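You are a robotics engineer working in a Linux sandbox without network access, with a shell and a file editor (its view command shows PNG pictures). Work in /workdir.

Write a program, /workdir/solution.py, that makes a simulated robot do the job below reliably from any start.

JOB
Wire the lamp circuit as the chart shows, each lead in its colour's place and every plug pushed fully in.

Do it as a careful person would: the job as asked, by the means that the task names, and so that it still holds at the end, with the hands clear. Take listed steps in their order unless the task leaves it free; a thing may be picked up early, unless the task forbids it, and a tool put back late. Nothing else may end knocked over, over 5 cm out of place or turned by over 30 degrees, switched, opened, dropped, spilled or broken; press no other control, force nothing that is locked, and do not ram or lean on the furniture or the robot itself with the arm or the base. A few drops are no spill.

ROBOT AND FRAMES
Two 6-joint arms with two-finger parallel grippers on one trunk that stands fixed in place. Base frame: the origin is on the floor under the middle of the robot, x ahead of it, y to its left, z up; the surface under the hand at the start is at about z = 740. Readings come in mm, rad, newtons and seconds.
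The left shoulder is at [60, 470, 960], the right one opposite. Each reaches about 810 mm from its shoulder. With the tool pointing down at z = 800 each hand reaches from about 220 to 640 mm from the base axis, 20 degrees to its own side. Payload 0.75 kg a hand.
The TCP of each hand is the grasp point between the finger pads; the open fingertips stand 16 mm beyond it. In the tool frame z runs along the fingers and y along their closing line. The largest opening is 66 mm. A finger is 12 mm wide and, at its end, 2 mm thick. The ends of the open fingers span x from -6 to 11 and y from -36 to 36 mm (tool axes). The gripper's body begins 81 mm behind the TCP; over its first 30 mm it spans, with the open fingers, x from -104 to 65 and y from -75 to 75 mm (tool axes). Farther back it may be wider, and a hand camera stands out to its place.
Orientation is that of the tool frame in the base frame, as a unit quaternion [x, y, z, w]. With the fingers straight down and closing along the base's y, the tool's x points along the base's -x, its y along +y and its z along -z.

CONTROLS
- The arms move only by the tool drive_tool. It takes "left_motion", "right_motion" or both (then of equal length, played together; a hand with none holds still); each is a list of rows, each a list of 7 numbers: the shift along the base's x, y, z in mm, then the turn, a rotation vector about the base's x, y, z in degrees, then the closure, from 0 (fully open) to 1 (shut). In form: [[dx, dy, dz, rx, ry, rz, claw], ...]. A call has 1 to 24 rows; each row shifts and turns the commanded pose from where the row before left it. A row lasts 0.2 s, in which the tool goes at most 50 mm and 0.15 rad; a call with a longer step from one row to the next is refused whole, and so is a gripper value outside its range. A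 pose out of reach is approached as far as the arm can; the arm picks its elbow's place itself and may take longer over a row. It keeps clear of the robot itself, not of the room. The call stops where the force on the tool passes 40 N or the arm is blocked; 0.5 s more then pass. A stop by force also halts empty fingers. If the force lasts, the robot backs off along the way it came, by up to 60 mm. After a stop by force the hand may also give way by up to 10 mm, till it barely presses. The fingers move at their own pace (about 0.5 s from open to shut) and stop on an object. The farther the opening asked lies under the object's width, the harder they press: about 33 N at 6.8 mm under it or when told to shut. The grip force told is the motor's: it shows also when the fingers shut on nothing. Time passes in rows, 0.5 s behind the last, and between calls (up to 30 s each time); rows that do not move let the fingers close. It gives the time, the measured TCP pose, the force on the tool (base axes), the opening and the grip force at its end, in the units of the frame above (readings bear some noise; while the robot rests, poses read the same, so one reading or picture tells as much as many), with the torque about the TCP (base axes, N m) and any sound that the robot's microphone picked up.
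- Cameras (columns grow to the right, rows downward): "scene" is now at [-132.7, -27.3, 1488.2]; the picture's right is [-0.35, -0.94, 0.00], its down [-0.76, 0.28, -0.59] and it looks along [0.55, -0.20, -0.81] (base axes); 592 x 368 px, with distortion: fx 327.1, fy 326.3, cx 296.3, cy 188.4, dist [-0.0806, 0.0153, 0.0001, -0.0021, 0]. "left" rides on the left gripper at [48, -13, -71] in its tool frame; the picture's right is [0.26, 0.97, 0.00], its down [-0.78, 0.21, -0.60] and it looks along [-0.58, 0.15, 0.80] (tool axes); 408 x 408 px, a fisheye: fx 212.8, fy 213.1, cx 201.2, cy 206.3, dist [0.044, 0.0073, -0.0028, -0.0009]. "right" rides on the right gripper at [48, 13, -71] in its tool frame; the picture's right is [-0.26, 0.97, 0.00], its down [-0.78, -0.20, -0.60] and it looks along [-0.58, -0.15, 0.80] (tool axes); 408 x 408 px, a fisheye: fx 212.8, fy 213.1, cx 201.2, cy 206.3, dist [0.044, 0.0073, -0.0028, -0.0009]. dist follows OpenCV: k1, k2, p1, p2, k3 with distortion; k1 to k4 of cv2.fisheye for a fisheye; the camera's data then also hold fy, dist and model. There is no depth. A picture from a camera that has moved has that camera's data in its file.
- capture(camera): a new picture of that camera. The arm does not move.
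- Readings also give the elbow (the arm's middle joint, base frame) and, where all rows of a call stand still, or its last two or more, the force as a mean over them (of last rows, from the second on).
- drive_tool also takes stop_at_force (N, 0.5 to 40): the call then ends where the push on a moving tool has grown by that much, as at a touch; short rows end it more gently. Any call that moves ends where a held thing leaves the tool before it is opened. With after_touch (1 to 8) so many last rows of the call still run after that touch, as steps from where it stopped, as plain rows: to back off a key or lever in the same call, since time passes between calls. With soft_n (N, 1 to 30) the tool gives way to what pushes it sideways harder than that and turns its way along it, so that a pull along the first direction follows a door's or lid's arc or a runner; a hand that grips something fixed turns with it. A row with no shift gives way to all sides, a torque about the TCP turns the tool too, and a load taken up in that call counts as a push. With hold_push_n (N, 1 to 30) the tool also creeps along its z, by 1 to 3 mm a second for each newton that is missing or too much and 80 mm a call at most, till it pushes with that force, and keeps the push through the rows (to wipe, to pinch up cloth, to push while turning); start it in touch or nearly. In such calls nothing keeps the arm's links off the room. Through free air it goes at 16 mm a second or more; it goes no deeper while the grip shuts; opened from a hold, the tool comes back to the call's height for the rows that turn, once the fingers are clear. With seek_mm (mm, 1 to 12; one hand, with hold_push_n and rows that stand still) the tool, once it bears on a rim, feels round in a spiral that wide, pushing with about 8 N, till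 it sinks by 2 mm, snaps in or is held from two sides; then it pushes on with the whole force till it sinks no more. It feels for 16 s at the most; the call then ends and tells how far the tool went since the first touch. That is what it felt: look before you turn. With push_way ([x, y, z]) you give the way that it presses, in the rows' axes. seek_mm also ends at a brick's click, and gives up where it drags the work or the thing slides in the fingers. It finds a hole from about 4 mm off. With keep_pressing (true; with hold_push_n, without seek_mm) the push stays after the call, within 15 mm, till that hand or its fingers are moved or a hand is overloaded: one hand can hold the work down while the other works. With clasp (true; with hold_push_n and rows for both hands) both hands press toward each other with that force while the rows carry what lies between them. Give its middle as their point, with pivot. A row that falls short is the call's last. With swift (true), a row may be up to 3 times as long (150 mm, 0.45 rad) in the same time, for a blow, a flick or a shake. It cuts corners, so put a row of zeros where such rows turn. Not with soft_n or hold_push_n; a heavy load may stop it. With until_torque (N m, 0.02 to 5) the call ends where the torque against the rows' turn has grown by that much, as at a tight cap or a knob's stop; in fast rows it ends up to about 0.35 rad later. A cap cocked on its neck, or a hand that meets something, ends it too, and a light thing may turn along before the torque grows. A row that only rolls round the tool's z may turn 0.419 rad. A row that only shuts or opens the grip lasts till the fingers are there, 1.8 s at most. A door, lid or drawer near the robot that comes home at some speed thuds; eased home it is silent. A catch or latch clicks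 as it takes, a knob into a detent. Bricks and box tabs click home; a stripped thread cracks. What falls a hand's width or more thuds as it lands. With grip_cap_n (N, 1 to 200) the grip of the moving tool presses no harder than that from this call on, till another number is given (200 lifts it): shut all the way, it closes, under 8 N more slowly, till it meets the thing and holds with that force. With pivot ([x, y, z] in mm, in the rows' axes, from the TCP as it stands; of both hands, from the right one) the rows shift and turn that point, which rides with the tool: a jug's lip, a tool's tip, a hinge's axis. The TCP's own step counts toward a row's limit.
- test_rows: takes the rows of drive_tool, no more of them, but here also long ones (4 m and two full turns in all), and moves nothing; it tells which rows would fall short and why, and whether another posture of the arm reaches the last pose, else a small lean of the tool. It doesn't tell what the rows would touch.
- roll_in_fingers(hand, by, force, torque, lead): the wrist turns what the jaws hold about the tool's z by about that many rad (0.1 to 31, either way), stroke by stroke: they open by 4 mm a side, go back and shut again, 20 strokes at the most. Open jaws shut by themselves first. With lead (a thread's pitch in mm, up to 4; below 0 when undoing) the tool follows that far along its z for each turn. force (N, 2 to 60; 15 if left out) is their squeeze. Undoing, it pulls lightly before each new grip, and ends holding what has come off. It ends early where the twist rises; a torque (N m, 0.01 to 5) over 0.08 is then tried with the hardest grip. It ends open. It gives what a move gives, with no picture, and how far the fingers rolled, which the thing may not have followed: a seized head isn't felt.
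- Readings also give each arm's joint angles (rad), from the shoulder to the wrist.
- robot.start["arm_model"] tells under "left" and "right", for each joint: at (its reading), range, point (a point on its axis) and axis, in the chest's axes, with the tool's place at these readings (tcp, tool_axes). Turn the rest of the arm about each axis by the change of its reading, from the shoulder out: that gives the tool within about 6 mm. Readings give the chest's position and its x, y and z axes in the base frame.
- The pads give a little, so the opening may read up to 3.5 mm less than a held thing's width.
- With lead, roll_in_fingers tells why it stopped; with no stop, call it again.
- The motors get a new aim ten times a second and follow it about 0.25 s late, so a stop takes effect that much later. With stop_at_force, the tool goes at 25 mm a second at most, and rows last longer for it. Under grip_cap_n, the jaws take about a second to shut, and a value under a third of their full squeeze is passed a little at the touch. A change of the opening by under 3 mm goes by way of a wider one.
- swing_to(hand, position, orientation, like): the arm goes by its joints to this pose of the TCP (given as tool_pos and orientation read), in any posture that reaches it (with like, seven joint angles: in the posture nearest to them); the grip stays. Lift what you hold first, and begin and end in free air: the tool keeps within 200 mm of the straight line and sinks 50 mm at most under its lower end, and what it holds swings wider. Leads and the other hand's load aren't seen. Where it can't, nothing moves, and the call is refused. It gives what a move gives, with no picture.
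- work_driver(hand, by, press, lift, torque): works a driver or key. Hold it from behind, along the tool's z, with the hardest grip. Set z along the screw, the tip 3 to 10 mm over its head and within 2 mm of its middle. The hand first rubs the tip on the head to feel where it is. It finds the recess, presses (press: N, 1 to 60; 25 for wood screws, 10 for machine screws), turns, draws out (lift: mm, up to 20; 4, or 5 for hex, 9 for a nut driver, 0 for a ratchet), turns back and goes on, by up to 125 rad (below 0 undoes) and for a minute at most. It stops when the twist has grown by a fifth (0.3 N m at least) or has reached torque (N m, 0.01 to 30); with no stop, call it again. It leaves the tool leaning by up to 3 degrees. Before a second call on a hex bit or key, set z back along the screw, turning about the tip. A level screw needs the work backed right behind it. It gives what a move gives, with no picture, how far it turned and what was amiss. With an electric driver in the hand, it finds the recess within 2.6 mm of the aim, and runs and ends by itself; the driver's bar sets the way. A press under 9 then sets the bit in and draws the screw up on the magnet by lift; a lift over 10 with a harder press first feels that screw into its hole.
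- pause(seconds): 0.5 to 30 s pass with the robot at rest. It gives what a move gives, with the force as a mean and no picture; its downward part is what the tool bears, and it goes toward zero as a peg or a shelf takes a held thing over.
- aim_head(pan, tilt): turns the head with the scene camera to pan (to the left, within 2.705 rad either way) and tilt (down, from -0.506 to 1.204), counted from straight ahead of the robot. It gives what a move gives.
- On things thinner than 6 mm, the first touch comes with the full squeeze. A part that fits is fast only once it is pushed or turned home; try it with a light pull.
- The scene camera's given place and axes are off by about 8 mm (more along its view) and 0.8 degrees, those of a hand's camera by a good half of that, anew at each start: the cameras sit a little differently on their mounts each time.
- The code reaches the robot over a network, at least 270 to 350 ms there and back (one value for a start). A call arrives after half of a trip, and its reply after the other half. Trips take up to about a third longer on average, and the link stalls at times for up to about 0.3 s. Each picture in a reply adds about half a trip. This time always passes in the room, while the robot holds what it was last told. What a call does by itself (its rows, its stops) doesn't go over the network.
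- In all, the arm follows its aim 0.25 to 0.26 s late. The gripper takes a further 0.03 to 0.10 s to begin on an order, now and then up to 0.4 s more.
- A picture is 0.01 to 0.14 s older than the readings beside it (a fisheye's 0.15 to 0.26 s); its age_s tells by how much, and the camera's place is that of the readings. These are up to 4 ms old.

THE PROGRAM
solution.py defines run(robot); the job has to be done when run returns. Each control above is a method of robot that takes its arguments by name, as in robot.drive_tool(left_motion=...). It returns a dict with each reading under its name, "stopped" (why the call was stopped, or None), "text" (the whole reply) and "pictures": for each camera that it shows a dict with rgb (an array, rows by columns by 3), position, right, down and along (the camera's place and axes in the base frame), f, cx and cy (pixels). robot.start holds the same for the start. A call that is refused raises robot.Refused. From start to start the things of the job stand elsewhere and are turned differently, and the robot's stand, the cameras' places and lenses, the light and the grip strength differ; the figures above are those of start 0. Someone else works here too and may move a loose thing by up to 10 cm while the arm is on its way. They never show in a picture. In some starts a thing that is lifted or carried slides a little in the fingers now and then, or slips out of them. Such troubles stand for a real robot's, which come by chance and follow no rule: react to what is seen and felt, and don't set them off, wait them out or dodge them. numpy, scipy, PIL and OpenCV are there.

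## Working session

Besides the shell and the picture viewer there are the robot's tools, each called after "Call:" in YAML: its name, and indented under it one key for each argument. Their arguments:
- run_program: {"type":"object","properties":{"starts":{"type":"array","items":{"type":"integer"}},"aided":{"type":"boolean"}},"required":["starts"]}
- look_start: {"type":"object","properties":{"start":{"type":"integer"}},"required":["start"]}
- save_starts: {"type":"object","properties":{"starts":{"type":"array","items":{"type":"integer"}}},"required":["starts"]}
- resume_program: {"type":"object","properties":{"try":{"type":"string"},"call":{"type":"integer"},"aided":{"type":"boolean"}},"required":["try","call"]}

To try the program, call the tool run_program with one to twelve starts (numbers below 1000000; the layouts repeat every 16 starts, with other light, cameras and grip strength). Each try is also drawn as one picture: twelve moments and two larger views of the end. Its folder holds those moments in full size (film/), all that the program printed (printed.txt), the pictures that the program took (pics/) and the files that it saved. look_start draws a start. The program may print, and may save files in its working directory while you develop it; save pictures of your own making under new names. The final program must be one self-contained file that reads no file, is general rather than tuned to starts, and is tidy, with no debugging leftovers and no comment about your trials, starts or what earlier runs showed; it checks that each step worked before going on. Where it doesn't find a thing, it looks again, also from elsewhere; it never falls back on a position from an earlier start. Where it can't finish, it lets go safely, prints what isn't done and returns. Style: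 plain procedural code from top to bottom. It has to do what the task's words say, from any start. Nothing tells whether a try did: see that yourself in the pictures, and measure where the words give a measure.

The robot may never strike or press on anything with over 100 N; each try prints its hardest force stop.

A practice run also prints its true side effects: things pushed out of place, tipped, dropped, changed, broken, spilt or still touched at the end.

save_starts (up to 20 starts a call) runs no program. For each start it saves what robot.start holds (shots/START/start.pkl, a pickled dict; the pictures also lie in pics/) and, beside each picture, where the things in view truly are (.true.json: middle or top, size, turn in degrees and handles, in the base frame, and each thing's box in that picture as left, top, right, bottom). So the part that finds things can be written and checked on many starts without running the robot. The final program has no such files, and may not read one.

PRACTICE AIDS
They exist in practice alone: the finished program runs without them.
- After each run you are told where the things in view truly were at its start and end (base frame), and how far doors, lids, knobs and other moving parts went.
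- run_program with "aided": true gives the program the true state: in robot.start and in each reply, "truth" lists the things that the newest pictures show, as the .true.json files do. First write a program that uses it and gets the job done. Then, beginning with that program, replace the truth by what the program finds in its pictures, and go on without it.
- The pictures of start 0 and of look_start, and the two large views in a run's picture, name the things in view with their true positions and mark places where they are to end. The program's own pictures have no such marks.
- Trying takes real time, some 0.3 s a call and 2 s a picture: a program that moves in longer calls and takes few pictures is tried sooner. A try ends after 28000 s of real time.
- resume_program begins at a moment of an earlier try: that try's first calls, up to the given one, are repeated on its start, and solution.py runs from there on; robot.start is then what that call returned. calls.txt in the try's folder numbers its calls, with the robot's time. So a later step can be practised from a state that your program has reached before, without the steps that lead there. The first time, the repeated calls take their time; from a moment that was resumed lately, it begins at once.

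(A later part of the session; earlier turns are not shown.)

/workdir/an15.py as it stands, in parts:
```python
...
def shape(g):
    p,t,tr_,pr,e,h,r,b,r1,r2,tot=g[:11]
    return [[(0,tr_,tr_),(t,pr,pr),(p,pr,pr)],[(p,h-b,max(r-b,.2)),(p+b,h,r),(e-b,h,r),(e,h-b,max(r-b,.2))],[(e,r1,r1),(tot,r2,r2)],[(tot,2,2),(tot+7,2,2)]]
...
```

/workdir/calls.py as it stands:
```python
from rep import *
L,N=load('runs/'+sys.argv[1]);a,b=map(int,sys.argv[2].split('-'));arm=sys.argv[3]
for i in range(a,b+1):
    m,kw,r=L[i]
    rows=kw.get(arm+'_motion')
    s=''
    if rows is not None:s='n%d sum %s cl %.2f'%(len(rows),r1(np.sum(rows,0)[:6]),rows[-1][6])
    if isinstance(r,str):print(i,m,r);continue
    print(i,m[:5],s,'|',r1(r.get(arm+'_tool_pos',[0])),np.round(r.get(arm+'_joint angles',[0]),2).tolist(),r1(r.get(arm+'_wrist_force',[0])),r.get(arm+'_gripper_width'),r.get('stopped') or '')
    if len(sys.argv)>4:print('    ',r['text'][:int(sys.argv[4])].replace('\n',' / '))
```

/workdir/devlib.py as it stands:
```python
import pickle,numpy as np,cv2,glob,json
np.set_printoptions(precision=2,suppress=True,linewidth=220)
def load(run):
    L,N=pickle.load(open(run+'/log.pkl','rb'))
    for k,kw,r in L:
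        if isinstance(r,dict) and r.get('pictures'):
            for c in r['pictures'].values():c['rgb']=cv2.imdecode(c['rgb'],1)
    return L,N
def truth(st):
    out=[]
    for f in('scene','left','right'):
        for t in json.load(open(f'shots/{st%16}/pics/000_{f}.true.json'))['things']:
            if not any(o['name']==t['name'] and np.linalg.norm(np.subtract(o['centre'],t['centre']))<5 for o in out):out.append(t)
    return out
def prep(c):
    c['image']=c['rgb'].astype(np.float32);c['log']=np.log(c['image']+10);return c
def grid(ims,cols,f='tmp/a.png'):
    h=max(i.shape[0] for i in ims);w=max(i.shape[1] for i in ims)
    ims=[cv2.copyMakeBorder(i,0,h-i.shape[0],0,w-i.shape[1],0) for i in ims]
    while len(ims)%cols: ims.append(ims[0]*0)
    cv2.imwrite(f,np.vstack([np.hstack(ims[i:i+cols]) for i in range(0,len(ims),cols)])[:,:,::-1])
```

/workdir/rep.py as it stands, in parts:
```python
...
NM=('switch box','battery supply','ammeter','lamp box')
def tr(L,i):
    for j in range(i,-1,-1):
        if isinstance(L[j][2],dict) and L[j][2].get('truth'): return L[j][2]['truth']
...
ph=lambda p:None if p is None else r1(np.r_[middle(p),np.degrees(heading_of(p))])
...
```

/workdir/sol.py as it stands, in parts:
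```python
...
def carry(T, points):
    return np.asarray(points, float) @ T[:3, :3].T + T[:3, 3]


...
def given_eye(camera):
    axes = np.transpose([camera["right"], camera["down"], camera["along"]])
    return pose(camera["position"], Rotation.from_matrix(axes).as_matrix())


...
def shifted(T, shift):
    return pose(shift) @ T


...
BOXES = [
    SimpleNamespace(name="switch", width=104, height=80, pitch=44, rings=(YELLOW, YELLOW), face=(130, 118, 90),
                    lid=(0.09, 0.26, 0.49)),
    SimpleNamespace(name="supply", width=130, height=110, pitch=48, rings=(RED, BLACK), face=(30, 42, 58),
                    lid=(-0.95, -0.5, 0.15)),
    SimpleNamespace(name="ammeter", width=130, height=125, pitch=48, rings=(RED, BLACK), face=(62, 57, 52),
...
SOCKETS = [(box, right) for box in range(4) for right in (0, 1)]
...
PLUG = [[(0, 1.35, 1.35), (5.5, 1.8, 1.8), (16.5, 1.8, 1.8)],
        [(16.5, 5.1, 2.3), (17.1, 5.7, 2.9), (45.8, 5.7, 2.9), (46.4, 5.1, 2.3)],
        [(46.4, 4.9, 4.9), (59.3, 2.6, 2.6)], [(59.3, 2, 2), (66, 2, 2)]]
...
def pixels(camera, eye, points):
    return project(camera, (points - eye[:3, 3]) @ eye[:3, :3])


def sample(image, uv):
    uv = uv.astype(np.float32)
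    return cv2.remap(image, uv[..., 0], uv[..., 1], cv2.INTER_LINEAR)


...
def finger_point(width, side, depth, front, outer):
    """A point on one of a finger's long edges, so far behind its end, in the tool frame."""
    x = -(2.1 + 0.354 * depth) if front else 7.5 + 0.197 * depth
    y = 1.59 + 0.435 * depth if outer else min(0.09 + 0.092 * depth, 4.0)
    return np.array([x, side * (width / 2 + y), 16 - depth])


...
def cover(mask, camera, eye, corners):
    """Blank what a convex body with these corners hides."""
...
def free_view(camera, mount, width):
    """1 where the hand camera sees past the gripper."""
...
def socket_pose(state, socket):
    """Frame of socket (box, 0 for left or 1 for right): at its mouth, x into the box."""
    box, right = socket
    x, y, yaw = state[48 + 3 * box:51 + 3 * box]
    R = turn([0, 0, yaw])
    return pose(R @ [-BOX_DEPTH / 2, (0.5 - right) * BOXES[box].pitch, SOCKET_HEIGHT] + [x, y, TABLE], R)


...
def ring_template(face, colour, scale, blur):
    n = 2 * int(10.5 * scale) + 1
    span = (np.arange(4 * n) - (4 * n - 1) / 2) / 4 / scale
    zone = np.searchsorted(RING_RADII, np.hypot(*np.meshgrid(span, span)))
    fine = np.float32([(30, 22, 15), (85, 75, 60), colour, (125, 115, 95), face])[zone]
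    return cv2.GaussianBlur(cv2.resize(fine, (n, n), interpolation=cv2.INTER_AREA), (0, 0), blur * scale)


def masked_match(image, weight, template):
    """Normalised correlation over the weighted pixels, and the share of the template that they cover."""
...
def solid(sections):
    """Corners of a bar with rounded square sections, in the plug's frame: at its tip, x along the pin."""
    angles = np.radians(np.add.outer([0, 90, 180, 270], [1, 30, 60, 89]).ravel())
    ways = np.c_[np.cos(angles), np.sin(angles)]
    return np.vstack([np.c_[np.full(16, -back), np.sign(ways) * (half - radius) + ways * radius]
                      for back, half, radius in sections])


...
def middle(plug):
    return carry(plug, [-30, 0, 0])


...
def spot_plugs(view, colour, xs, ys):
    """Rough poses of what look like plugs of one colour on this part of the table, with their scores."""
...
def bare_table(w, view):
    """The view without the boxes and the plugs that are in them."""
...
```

View /workdir/tmp/a.png

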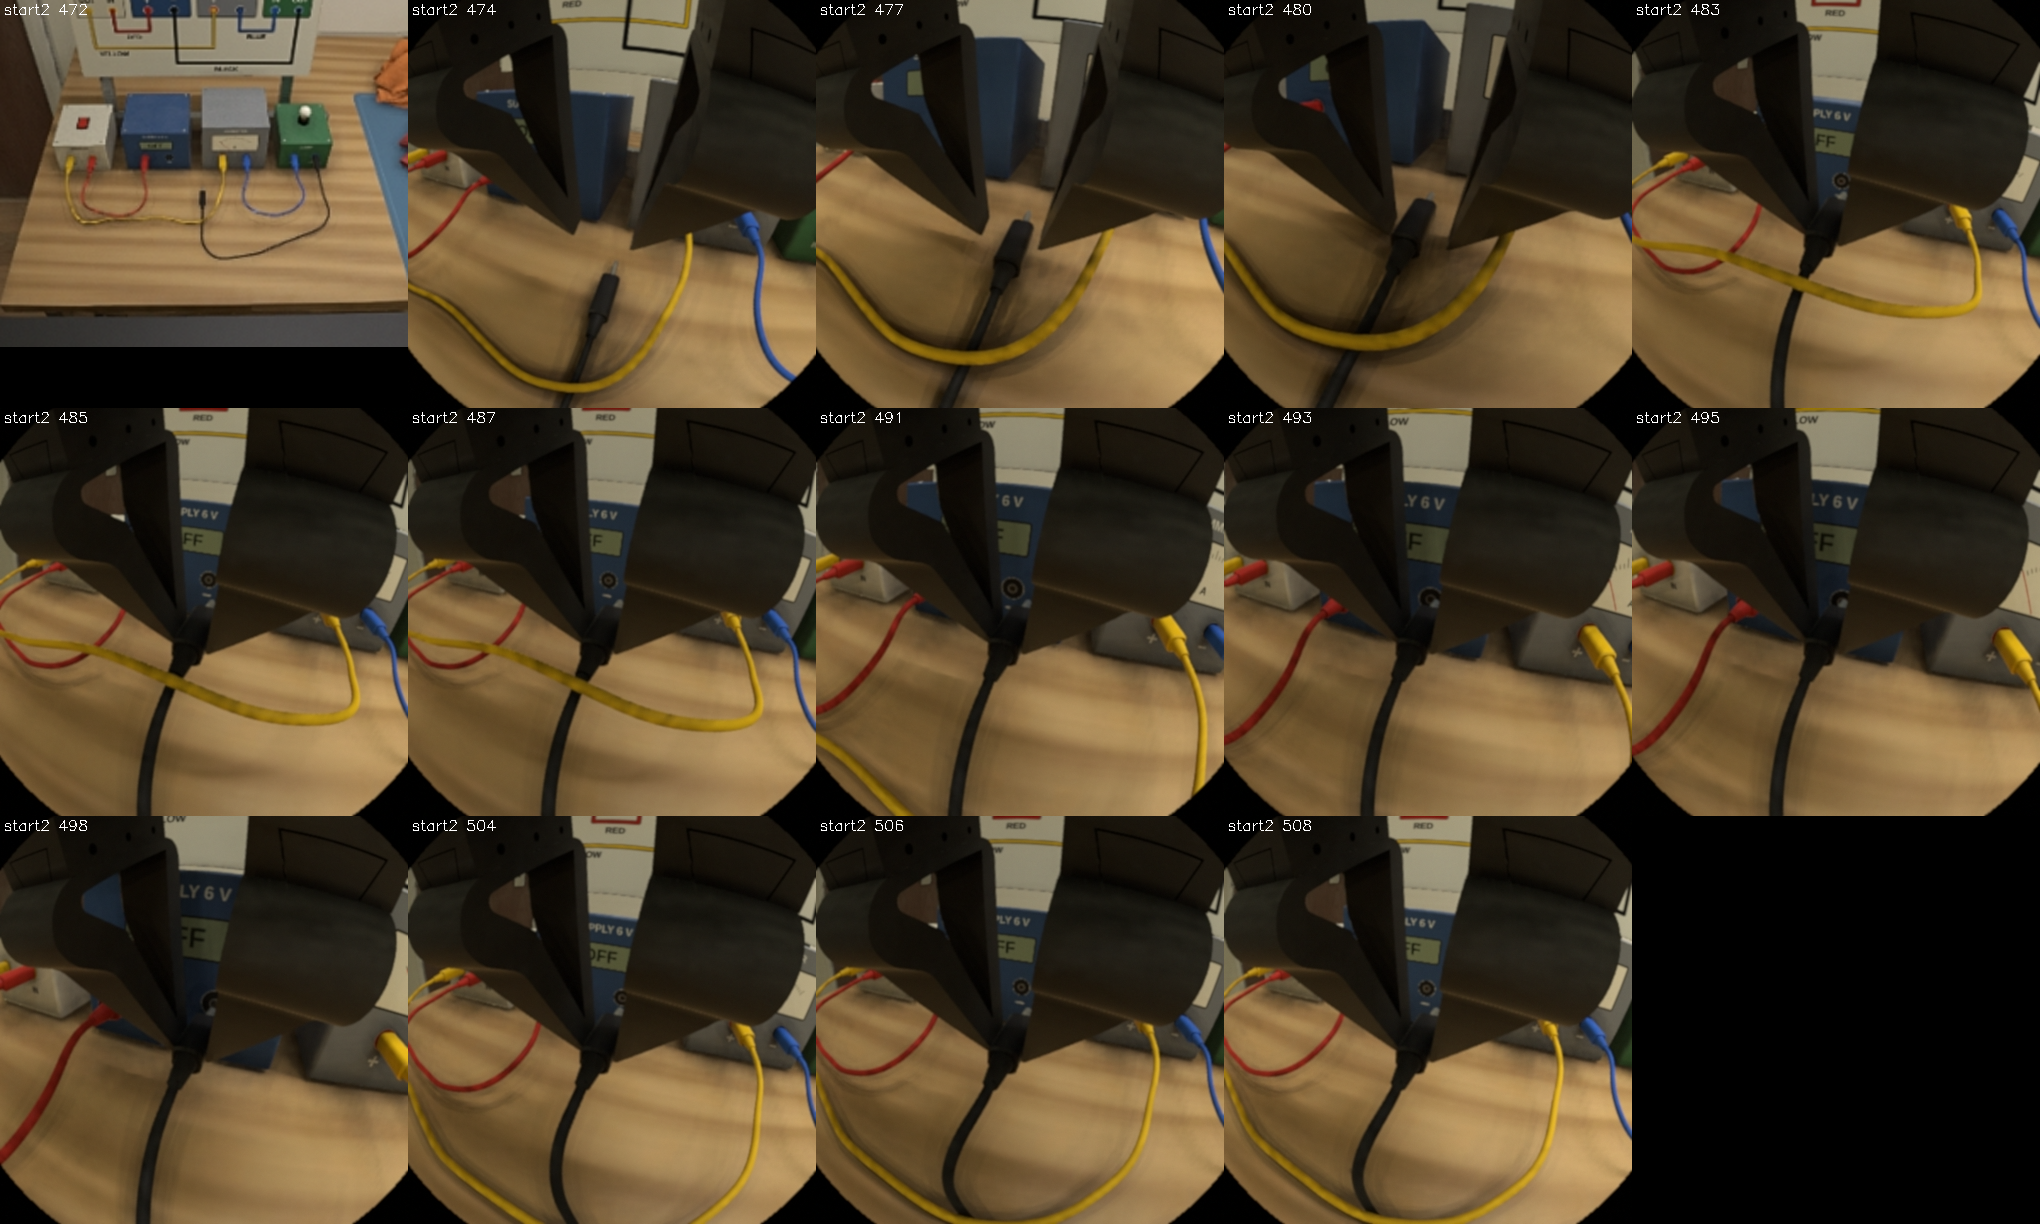

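```bash
cd /workdir; cat > an25.py <<'E'
from rep import *
import sol
def probe(camera, eye, mask, frame, socket, reach):
    box = BOXES[socket[0]];scale=3
    span = np.arange(-int((12 + reach) * scale), int((12 + reach) * scale) + 1) / scale
    y, z = np.meshgrid(span, span)
    uv = pixels(camera, eye, carry(frame, np.stack([0 * y, y, z], -1)))
    patch, weight = sample(camera["image"], uv), sample(mask, uv)
    blur = 0.9 * np.linalg.norm(frame[:3, 3] - eye[:3, 3]) / camera["f"]
    template = ring_template(box.face, box.rings[socket[1]], scale , blur)
    score, share = masked_match(patch, weight, template)
    i, j = np.unravel_index(np.where(share > 0.25, score, -1).argmax(), score.shape)
    return patch,weight,template,score[i,j],share[i,j],span[np.array([j,i])+len(template)//2]
if __name__=='__main__':
  L,N=load('runs/'+sys.argv[1]);a,b=map(int,sys.argv[2].split('-'));s=(int(sys.argv[3][0]),int(sys.argv[3][1]));ims=[]
  for i,t,k in N:
    if t=='look' and a<=i<=b:
        cam=prep(L[i][2]['pictures'][k['arm']]);free=free_view(cam,k['mount'],k['width'])
        if k['held'] is not None:
            for sections in PLUG:cover(free,cam,k['mount'],carry(k['held'],solid(sections)[::2]))
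            free=cv2.erode(free,np.ones((5,5),np.uint8))
        F=socket_pose(k['state'],s);ray=F[:3,3]-k['eye'][:3,3]
        p,wt,tp,sc,sh,at=probe(cam,k['eye'],free,F,s,8)
        print(i,k['seen'],'score %.2f share %.2f'%(sc,sh),at,'cos %.2f'%(ray@F[:3,0]/np.linalg.norm(ray)),k['mount'][:3,3])
        ims.append(np.uint8(np.clip(np.vstack([p*2.5,p*2.5*wt[...,None]]),0,255)))
  ims.append(np.uint8(np.clip(tp*2.5,0,255)));grid(ims,12)
E
python3 an25.py 015_start2 483-530 11
```

```text
483 [] score 0.86 share 0.25 [-0.67  0.  ] cos 0.90 [ 44.26 -16.04 -66.98]
485 [] score 0.92 share 0.25 [-0.67 -0.33] cos 0.92 [ 44.26 -16.04 -66.98]
487 [] score 0.92 share 0.68 [-0.33  0.33] cos 0.91 [ 44.26 -16.04 -66.98]
491 [] score 0.94 share 0.58 [-0.33  0.33] cos 0.89 [ 44.26 -16.04 -66.98]
493 [] score 0.95 share 0.28 [-0.33  0.  ] cos 0.88 [ 44.26 -16.04 -66.98]
495 [] score 0.36 share 0.25 [1.   3.67] cos 0.88 [ 44.26 -16.04 -66.98]
498 [] score 0.31 share 0.41 [9.67 1.  ] cos 0.90 [ 44.26 -16.04 -66.98]
504 [] score 0.27 share 0.32 [ 5.33 -9.67] cos 0.91 [ 44.26 -16.04 -66.98]
506 [] score 0.94 share 0.43 [-0.33  0.  ] cos 0.92 [ 44.26 -16.04 -66.98]
508 [] score 0.93 share 0.58 [-0.33  0.  ] cos 0.91 [ 44.26 -16.04 -66.98]
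512 [] score 0.93 share 0.53 [-0.67  0.  ] cos 0.89 [ 44.26 -16.04 -66.98]
514 [] score 0.34 share 0.25 [ 1. -1.] cos 0.89 [ 44.26 -16.04 -66.98]
516 [] score 0.31 share 0.25 [1.33 3.  ] cos 0.89 [ 44.26 -16.04 -66.98]
519 [] score 0.35 share 0.30 [ 9.67 -1.  ] cos 0.88 [ 44.26 -16.04 -66.98]
525 [] score 0.14 share 0.41 [9.67 9.67] cos 0.92 [ 44.26 -16.04 -66.98]
527 [] score 0.95 share 0.52 [-0.67  0.  ] cos 0.91 [ 44.26 -16.04 -66.98]
529 [] score 0.89 share 0.71 [-0.67 -0.33] cos 0.91 [ 44.26 -16.04 -66.98]
```

View /workdir/tmp/a.png

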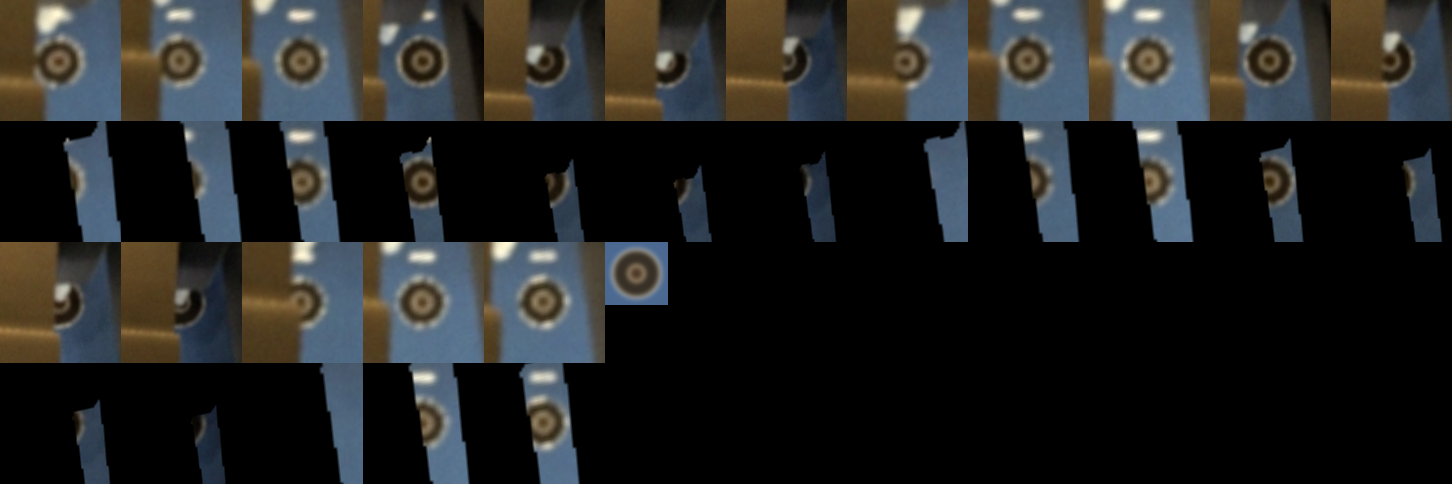

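```bash
cd /workdir; python3 rep.py 015_start2 9 | grep -E ' run |push|poke' | cut -c1-100 | head -44; python3 calls.py 015_start2 488-501 left | cut -c1-150
```

```text
 run 50 [-1.5, 1.4, -1.6] [-7.2, 6.0, 2.2] 
 run 35 [1.0, 0.4, -0.7] [-6.4, 7.7, 1.5] 
 run 24 [-0.7, -0.4, -0.5] [-6.7, 6.5, 2.3] 
 run 14 [1.8, -1.1, 1.3] [-1.4, 0.5, 1.5] 
 run 8 [0.1, -0.9, 1.9] [-1.4, 0.4, 2.3] 
 run 3 [-3.0, 1.6, -3.5] [-6.2, 5.2, 2.0] 
 run -2 [-2.1, 0.6, -2.9] [-6.8, 5.6, 1.6] [0.0, 0.8, 0.1]
 push d1.4 f3.2 [1.5, -1.4, -0.3] [-3.2, 1.3, 1.5] 
 push d1.8 f10.0 [2.0, -1.8, -0.5] [-10.0, 4.1, 3.0] 
  poke 501 {'at': [0.94, -3.92], 'went_in': np.False_}
 run 50 [-1.1, 0.8, -2.0] [-5.1, 5.1, 1.8] 
 run 35 [-0.3, -0.4, -0.7] [-7.5, 6.2, 2.4] 
 run 24 [-0.4, -0.1, -0.9] [-6.6, 6.9, 1.4] 
 run 14 [-0.8, 0.9, -1.5] [-6.3, 6.0, 1.1] 
 run 8 [-0.1, 0.3, -1.2] [-6.8, 6.2, 1.7] 
 run 3 [-0.3, 0.3, 0.4] [-6.8, 7.5, 1.9] 
 run -2 [-0.5, -0.1, -0.5] [-7.2, 6.0, 0.7] [0.2, 0.8, 0.5]
 push d2.4 f4.9 [1.0, -0.6, -0.3] [-4.9, 3.5, 4.8] 
 push d2.7 f8.1 [1.3, -0.8, -0.2] [-8.1, 1.7, 5.1] 
  poke 522 {'at': [-0.04, -0.79], 'went_in': np.False_}
 run 50 [-0.2, 1.7, -2.1] [-5.7, 6.0, 1.7] 
 run 35 [-0.4, -0.8, -1.2] [-6.0, 6.4, 1.1] 
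 run 24 [0.1, 0.2, -0.3] [-6.7, 6.6, 2.0] 
 run 14 [1.3, -2.1, 1.3] [-1.4, 0.5, 1.9] 
 run 8 [0.5, -0.7, 1.0] [-2.1, 0.9, 1.9] 
 run 3 [-2.2, 2.3, -3.0] [-6.5, 6.1, 0.7] 
 run -2 [-2.0, 0.3, -1.7] [-7.3, 6.7, 0.7] [0.3, 0.1, -0.1]
 push d2.5 f2.9 [2.5, -0.7, 0.3] [-2.9, 0.5, 1.7] 
 push d2.9 f7.5 [3.0, -1.1, 0.5] [-7.5, 0.8, 5.5] 
  poke 543 {'at': [0.54, -2.2], 'went_in': np.False_}
 run 50 [-1.9, 1.1, -2.3] [-5.4, 5.7, 1.7] 
 run 35 [0.4, 1.3, -1.1] [-6.3, 6.2, 0.8] 
 run 24 [-0.6, -0.7, -0.0] [-6.7, 6.8, 1.6] 
 run 14 [2.1, -2.7, 1.8] [1.8, -2.4, 1.2] 
 run 8 [1.1, -1.7, 2.1] [0.5, -1.3, 2.2] 
 run 3 [-2.4, 1.4, -2.9] [-4.0, 2.8, 1.6] 
 run -2 [-2.1, 1.3, -4.0] [-6.7, 6.5, 2.0] [0.4, 0.6, 0.0]
 push d1.4 f2.7 [1.6, -1.1, -0.0] [-2.7, 0.7, 0.3] 
 push d1.7 f9.7 [1.9, -1.3, -0.1] [-9.7, 3.2, 2.6] 
  poke 564 {'at': [1.62, -4.5], 'went_in': np.False_}
 run 50 [-0.9, 1.3, -0.6] [-5.1, 6.4, 1.4] 
 run 35 [0.4, -0.2, -1.3] [-5.9, 6.6, 1.2] 
 run 24 [-1.0, 0.1, -1.2] [-6.0, 6.2, 1.1] 
 run 14 [-1.0, 0.7, -1.5] [-6.3, 6.3, 2.7] 
488 drive n3 sum [18.5, 4.5, -8.3, 0.0, 0.0, 0.0] cl 1.00 | [454.2, 74.4, 798.6] [0.89, 0.76, 0.0, 1.35, -0.41, 0.82, 1.17] [-7.2, 6.0, 2.2] 11.0 
489 drive n2 sum [16.5, 1.2, -1.0, 0.0, 0.0, 0.0] cl 1.00 | [471.7, 75.2, 797.6] [0.86, 0.79, 0.0, 1.3, -0.4, 0.83, 1.12] [-6.4, 7.7, 1.5] 11.0 
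490 drive n2 sum [9.9, 1.5, -1.4, 0.0, 0.0, 0.0] cl 1.00 | [480.9, 75.8, 796.2] [0.85, 0.81, 0.0, 1.26, -0.39, 0.84, 1.1] [-6.7, 6.5, 2.3] 11.0 
491 captu  | [0] [0] [0] None 
492 drive n2 sum [10.3, 11.6, -1.8, 0.0, 0.0, 0.0] cl 1.00 | [493.5, 86.0, 796.4] [0.82, 0.81, 0.0, 1.26, -0.38, 0.82, 1.07] [-1.4, 0.5, 1.5] 11.0 
493 captu  | [0] [0] [0] None 
494 drive n1 sum [4.8, 4.0, -2.0, 0.0, 0.0, 0.0] cl 1.00 | [497.9, 89.5, 796.0] [0.81, 0.81, 0.0, 1.26, -0.38, 0.82, 1.06] [-1.4, 0.4, 2.3] 11.0 
495 captu  | [0] [0] [0] None 
496 drive n1 sum [4.8, 1.2, -2.9, 0.0, 0.0, 0.0] cl 1.00 | [499.8, 92.5, 789.4] [0.8, 0.83, 0.0, 1.25, -0.38, 0.82, 1.05] [-6.2, 5.2, 2.0] 11.0 
497 drive n1 sum [6.2, 0.2, -1.4, 0.0, 0.0, 0.0] cl 1.00 | [505.7, 92.3, 787.5] [0.79, 0.84, 0.0, 1.23, -0.37, 0.82, 1.03] [-6.8, 5.6, 1.6] 11.0 
498 captu  | [0] [0] [0] None 
499 drive n1 sum [5.1, 0.9, 0.3, -0.0, -0.1, 0.1] cl 1.00 | [507.2, 90.8, 787.2] [0.79, 0.85, 0.0, 1.21, -0.36, 0.83, 1.02] [-10.0, 6.9, 3.1] 11.0 
500 drive n2 sum [9.0, 5.2, 2.1, -0.1, -0.5, 0.6] cl 1.00 | [507.6, 90.3, 787.0] [0.79, 0.86, 0.0, 1.2, -0.35, 0.84, 1.02] [-16.8, 9.7, 4.6] 11.0 
501 drive n2 sum [-12.3, -8.0, -3.0, 0.4, 1.1, -0.6] cl 1.00 | [507.3, 90.1, 786.9] [0.79, 0.86, 0.0, 1.2, -0.35, 0.84, 1.02] [-3.6, 2.0, 2.3] 11.0 
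```

```bash
cd /workdir; cat > an26.py <<'E'
from rep import *
ims=[]
for run,i0 in (('015_start2',487),('015_start2',506),('015_start1',576),('015_start15',143),('015_start0',55),('015_start3',140)):
  L,N=load('runs/'+run)
  for i,t,k in N:
    if t=='look' and i>=i0 and k['held'] is not None:
        cam=prep(L[i][2]['pictures'][k['arm']]);free=free_view(cam,k['mount'],k['width'])
        im=np.uint8(np.clip(cam['image']*2,0,255));im=cv2.resize(im,None,fx=3,fy=3,interpolation=cv2.INTER_CUBIC);m=cv2.resize(np.uint8(free),None,fx=3,fy=3,interpolation=cv2.INTER_NEAREST)
        cs,_=cv2.findContours(m,cv2.RETR_LIST,cv2.CHAIN_APPROX_NONE);cv2.drawContours(im,cs,-1,(0,255,0),1)
        ims.append(np.ascontiguousarray(im[420:1000,480:780][::-1,::-1]));print(k['mount'][:3,3]);break
grid(ims,6)
E
python3 an26.py
```

```text
[ 44.26 -16.04 -66.98]
[ 44.26 -16.04 -66.98]
[ 49.64  -7.87 -71.1 ]
[ 41.8    9.46 -67.41]
[ 45.81 -11.59 -70.81]
[ 47.71  10.59 -74.12]
```

View /workdir/tmp/a.png

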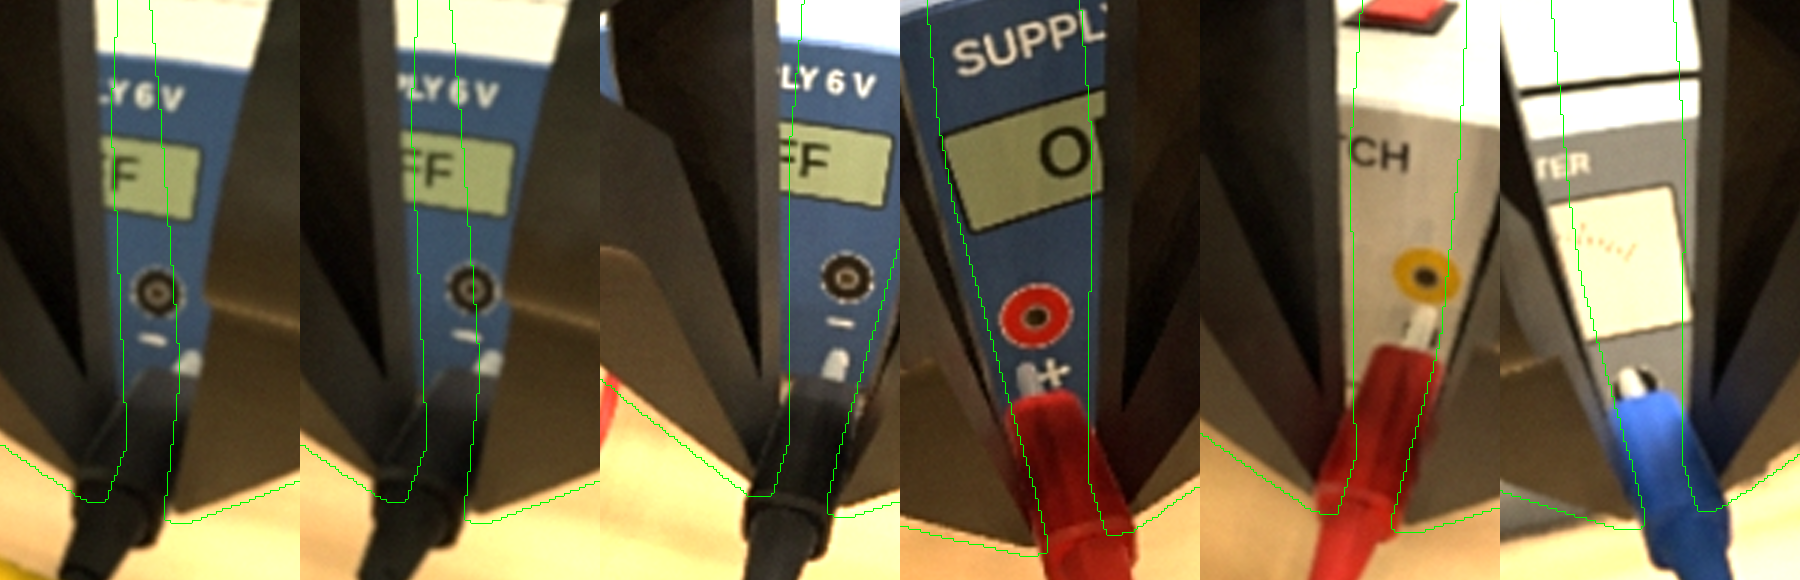

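```bash
cd /workdir; cat > an26.py <<'E'
from rep import *
ims=[]
for run,i0 in (('015_start2',487),('015_start1',576),('015_start15',143),('015_start0',55),('015_start3',140),('015_start4',60)):
  L,N=load('runs/'+run)
  for i,t,k in N:
    if t=='look' and i>=i0 and k['held'] is not None:
        cam=prep(L[i][2]['pictures'][k['arm']])
        im=np.uint8(np.clip(cam['image']*2,0,255));im=cv2.resize(im,None,fx=3,fy=3,interpolation=cv2.INTER_CUBIC)
        for side in(1,-1):
          for front,col in((True,(0,255,0)),(False,(255,0,255))):
            for d in range(0,96,5):
                p=finger_point(k['width'],side,d,front,False);p[1]=side*(k['width']/2+0.09+0.092*d)
                uv=pixels(cam,k['mount'],p)*3+1;cv2.circle(im,tuple(int(x) for x in uv),3 if d%20==0 else 1,col,-1)
        ims.append(np.ascontiguousarray(im[420:1224,450:780][::-1,::-1]));print(k['mount'][:3,3],k['width']);break
grid(ims,6)
E
python3 an26.py
```

```text
[ 44.26 -16.04 -66.98] 11.0
[ 49.64  -7.87 -71.1 ] 10.9
[ 41.8    9.46 -67.41] 10.8
[ 45.81 -11.59 -70.81] 10.8
[ 47.71  10.59 -74.12] 10.9
[ 48.94 -14.1  -75.89] 10.9
```

View /workdir/tmp/a.png

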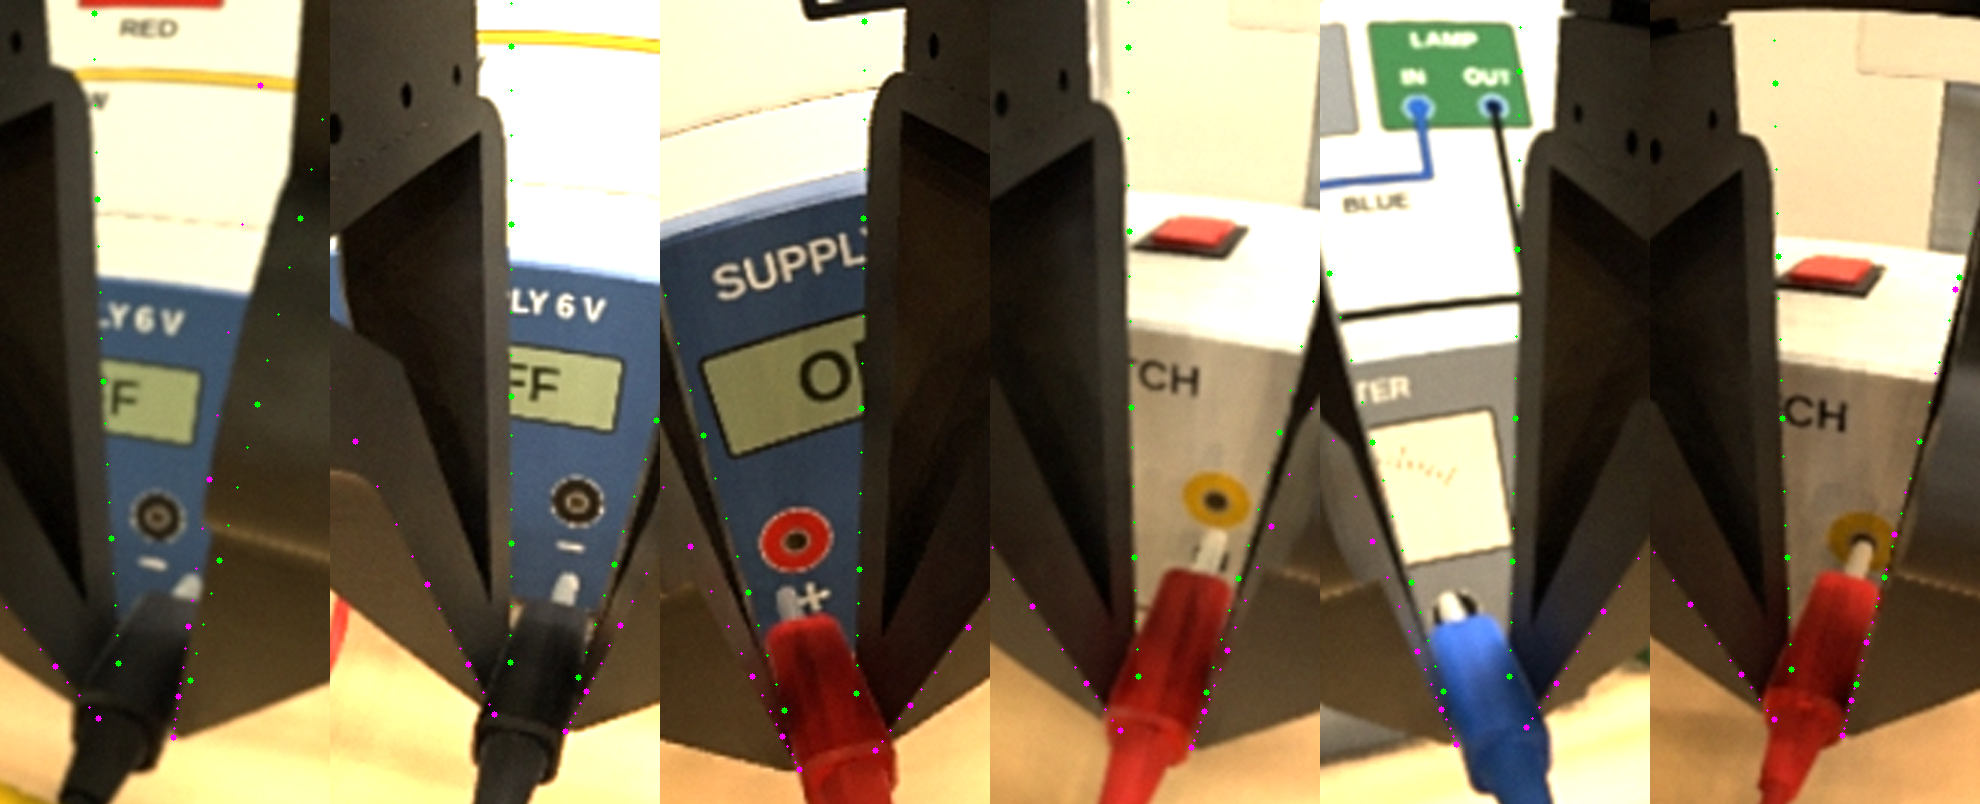

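```bash
cd /workdir; cat > an24.py <<'E'
from rep import *
for st in range(16):
    T=truth(st)
    b={t['name']:t for t in T}
    S=np.zeros(60)
    for k,n in enumerate(NM):
        if n in b:S[48+3*k:51+3*k]=b[n]['centre'][:2]+[np.radians(b[n]['yaw']+90)]
    m={s:socket_pose(S,s)[:2,3] for s in SOCKETS}
    P=sorted([t for t in T if 'plug' in t['name']],key=lambda t:-t['centre'][1])
    mid=(m[1,1]+m[2,0])/2
    print('%2d'%st,'mid',mid.round().astype(int),'half %.0f'%(m[1,1][1]-mid[1]),' '.join('%s(%d,%d,%d)'%(t['name'][2] if t['name'][0]=='b' else t['name'][0],*(t['centre'][:2]-mid),t['yaw']+90) for t in P))
E
python3 an24.py; cat > an27.py <<'E'
from rep import *
# black spots in the overviews vs truth
for run in sorted(glob.glob('runs/015_*')):
    L,N=load(run);seen=0
    for i,t,k in N:
        if t=='survey' and (1,1) not in k['seated'] and len(k['seated'])>=6 and seen<2:
            seen+=1
            cam=prep(L[i][2]['pictures']['scene']);w=SimpleNamespace(state=k['state'],seated=k['seated'])
            sc=bare_table(w,SimpleNamespace(camera=cam,eye=shifted(given_eye(cam),np.r_[k['offset'],0]),mask=np.ones(cam['image'].shape[:2],np.float32)))
            boxes=w.state[48:].reshape(4,3);area = (235, boxes[:, 0].mean()), (boxes[3, 1] - 220, boxes[0, 1] + 150)
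            T=tr(L,i);T=T['things'] if isinstance(T,dict) else T
            print(run[9:],i,len(k['seated']),[t['centre'][:2] for t in T if t['name'].startswith('black b') and t['centre'][2]<760],[(ph(p),round(float(s),2)) for p,s in spot_plugs(sc,'black',*area)][:5])
E
python3 an27.py
```

```text
 0 mid [436 -21] half 55 y(-80,258,1) r(-72,225,-9) r(-98,67,-9) y(-76,4,1) a(-55,-46,-2) u(-62,-89,-17) u(-110,-242,-17) a(-63,-300,-2)
 1 mid [488  80] half 51 y(-95,276,-5) r(-85,226,-17) r(-132,73,-17) y(-119,23,-5) a(-52,-44,-29) u(-119,-92,10) u(-93,-250,10) a(-174,-267,-29)
 2 mid [540  28] half 54 y(-83,283,6) r(-58,225,-4) r(-71,66,-4) y(-56,30,6) a(-97,-21,1) u(-64,-81,-17) u(-111,-234,-17) a(-93,-275,1)
 3 mid [437 -71] half 52 y(-89,277,7) r(-70,228,-10) r(-97,70,-10) y(-59,25,7) a(-75,-52,4) u(-70,-84,-1) u(-74,-244,-1) a(-56,-306,4)
 4 mid [487 -24] half 56 y(-107,294,4) r(-91,241,-6) r(-109,81,-6) y(-89,40,4) a(-151,-4,4) u(-133,-46,15) u(-91,-201,15) a(-134,-258,4)
 5 mid [490  78] half 54 y(-73,271,4) r(-94,213,0) r(-95,53,0) y(-57,17,4) a(-88,-49,-8) u(-97,-88,11) u(-66,-245,11) a(-125,-300,-8)
 6 mid [536 -20] half 50 y(-63,262,-11) r(-125,215,29) r(-48,75,29) y(-113,13,-11) a(-113,-54,11) u(-70,-113,-27) u(-143,-256,-27) a(-65,-304,11)
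 7 mid [440 -72] half 54 y(-54,297,-2) r(-58,245,-2) r(-62,85,-2) y(-63,43,-2) a(-75,-3,-1) u(-157,-59,2) u(-156,-219,2) a(-80,-257,-1)
 8 mid [534  78] half 53 y(-124,256,12) r(-123,216,11) r(-92,59,11) y(-72,7,12) a(-121,-40,5) u(-79,-83,-7) u(-100,-241,-7) a(-98,-293,5)
 9 mid [437 129] half 52 y(-115,279,2) r(-97,234,17) r(-50,81,17) y(-104,25,3) a(-102,-11,-4) u(-153,-58,4) u(-142,-218,4) a(-119,-264,-4)
10 mid [532 -19] half 50 y(-76,254,1) r(-87,215,9) r(-63,57,9) y(-69,0,1) a(-65,-50,-4) u(-85,-91,-13) u(-120,-247,-13) a(-82,-303,-4)
11 mid [435  76] half 57 y(-74,301,-5) r(-74,246,3) r(-66,86,3) y(-95,48,-5) u(-120,1,-4) a(-52,-42,-7) u(-120,-157,-4) a(-84,-295,-7)
12 mid [490 126] half 55 y(-98,253,2) r(-115,217,3) r(-107,57,3) y(-91,0,2) a(-77,-33,8) u(-97,-68,-9) u(-72,-210,4) a(-64,-286,0)
13 mid [440 -22] half 54 y(-103,271,1) r(-69,203,-27) r(-142,60,-27) y(-98,17,1) a(-46,-18,-10) u(-87,-70,11) u(-55,-226,11) a(-90,-269,-10)
14 mid [488 -72] half 53 y(-51,293,-1) r(-162,196,36) r(-58,94,45) y(-57,39,-1) a(-87,-11,-22) u(-105,-89,5) a(-181,-247,-22) u(-91,-248,5)
15 mid [438 -69] half 50 y(-81,253,-11) r(-81,197,-20) r(-135,47,-20) y(-131,3,-11) a(-103,-52,-6) u(-76,-98,-4) u(-86,-257,-4) a(-130,-305,-6)
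start1 411 6 [[435.0, 37.0]] [([443.5, 41.6, 746.0, -30.0], 1.27), ([517.0, 247.1, 746.0, -170.0], 1.07), ([461.5, 424.1, 746.0, -90.0], 0.68), ([542.5, -75.4, 746.0, 0.0], 0.67), ([508.0, 82.1, 746.0, -180.0], 0.64)]
start1 429 6 [[428.0, -19.0]] [([515.5, 247.1, 746.0, -170.0], 1.01), ([436.0, -10.9, 746.0, -20.0], 0.97), ([514.0, 82.1, 746.0, -180.0], 0.74), ([542.5, -75.4, 746.0, 0.0], 0.7), ([461.5, 424.1, 746.0, -90.0], 0.69)]
start15 570 6 [[302.0, -150.0]] [([317.5, -151.2, 746.0, 0.0], 1.16), ([497.5, -80.7, 746.0, 0.0], 1.04), ([469.0, 85.8, 746.0, -180.0], 1.01), ([454.0, -521.7, 746.0, -140.0], 0.63), ([497.5, 258.3, 746.0, 0.0], 0.6)]
start2 403 6 [[443.0, 6.0]] [([577.0, 34.2, 746.0, -180.0], 1.24), ([575.5, 199.2, 746.0, -170.0], 1.19), ([253.0, -394.8, 746.0, -90.0], 1.1), ([460.0, 11.7, 746.0, 0.0], 1.07), ([245.5, 329.7, 746.0, 90.0], 0.89)]
start2 423 6 [[466.0, 14.0]] [([577.0, 34.2, 746.0, -180.0], 1.23), ([482.5, 19.2, 746.0, 0.0], 1.19), ([575.5, 199.2, 746.0, -170.0], 1.18), ([253.0, -388.8, 746.0, -90.0], 1.1), ([245.5, 331.2, 746.0, 90.0], 0.9)]
start3 396 6 [[361.0, -124.0]] [([467.5, 91.5, 746.0, -180.0], 1.26), ([493.0, -76.5, 746.0, 0.0], 1.1), ([367.0, -124.5, 746.0, -10.0], 1.01), ([491.5, 271.5, 746.0, 0.0], 0.63)]
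start3 444 7 [[361.0, -124.0]] [([469.0, 90.0, 746.0, -180.0], 1.23), ([494.5, -78.0, 746.0, 0.0], 1.08), ([494.5, 270.0, 746.0, 0.0], 0.61)]
start4 385 6 [[336.0, -29.0]] [([334.0, -26.3, 746.0, 10.0], 1.21), ([535.0, -24.8, 746.0, 0.0], 1.16), ([505.0, 135.7, 746.0, -170.0], 0.89), ([535.0, 315.7, 746.0, 0.0], 0.57)]
start4 450 7 [[336.0, -29.0]] [([337.0, -26.3, 746.0, 10.0], 1.21), ([535.0, -26.3, 746.0, 0.0], 1.15), ([508.0, 137.2, 746.0, -180.0], 0.88), ([535.0, 315.7, 746.0, 0.0], 0.63)]
start6 386 6 [[421.0, -75.0]] [([563.5, 138.3, 746.0, -170.0], 1.26), ([244.0, -446.7, 746.0, -90.0], 1.2), ([431.5, -76.2, 746.0, -20.0], 1.12), ([239.5, 6.3, 746.0, 90.0], 0.97), ([242.5, -164.7, 746.0, -80.0], 0.95)]
start6 405 6 [[413.0, -97.0]] [([563.5, 138.3, 746.0, -170.0], 1.26), ([244.0, -446.7, 746.0, -90.0], 1.2), ([422.5, -95.7, 746.0, 0.0], 1.11), ([242.5, -163.2, 746.0, -80.0], 0.96), ([239.5, 25.8, 746.0, 90.0], 0.95)]
start7 356 6 [[365.0, -76.0], [360.0, -330.0]] [([469.0, 96.5, 746.0, -180.0], 1.24), ([376.0, -68.5, 746.0, 0.0], 1.2), ([368.5, -320.5, 746.0, 0.0], 1.19), ([467.5, -68.5, 746.0, -180.0], 1.14)]
```

```bash
cd /workdir; cat > an28.py <<'E'
from rep import *
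for run in sorted(glob.glob('runs/015_*')+glob.glob('runs/014_*')+glob.glob('runs/012_*')):
    L,N=pickle.load(open(run+'/log.pkl','rb'));st=int(run.split('start')[1]);T0=truth(st);out=[]
    # position of the plug when first hovered over vs. at the start
    done=set()
    for i,t,k in N:
        if t=='plan':col,s=k['colour'],k['socket']
        if t=='hover' and k.get('plug') is not None and s not in done:
            done.add(s);m=middle(k['plug'])[:2]
            T=tr(L,i);T=T['things'] if isinstance(T,dict) else T
            P=[np.array(t['centre'][:2]) for t in T if t['name']==col+' banana plug']
            if not P:continue
            p=min(P,key=lambda p:np.linalg.norm(p-m))
            d=min(np.linalg.norm(p-t['centre'][:2]) for t in T0 if t['name']==col+' banana plug')
            if d>6:out.append('%s%d%d:%.0f'%(col[:3],*s,d))
    print(run[5:],' '.join(out))
E
python3 an28.py; cat runs/015_start3/printed.txt | head; ls runs/015_start3
```

```text
012_start0 
012_start1 
012_start11 
012_start12 
012_start13 
012_start14 
012_start2 
012_start3 
012_start4 
012_start6 
012_start7 
012_start9 
014_start0 blu30:8
014_start1 red10:36 yel20:16
014_start14 
014_start15 red10:33
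014_start5 
014_start6 
015_start0 red10:15 blu30:6 bla31:28
015_start1 red10:19
015_start15 red10:13
015_start2 
015_start3 
015_start4 red10:18
015_start6 
015_start7 blu30:11
Not done: the black plug is not fully in the supply.
cpu 99
calls.txt
film
film.png
log.pkl
pics
printed.txt
solution.py
```

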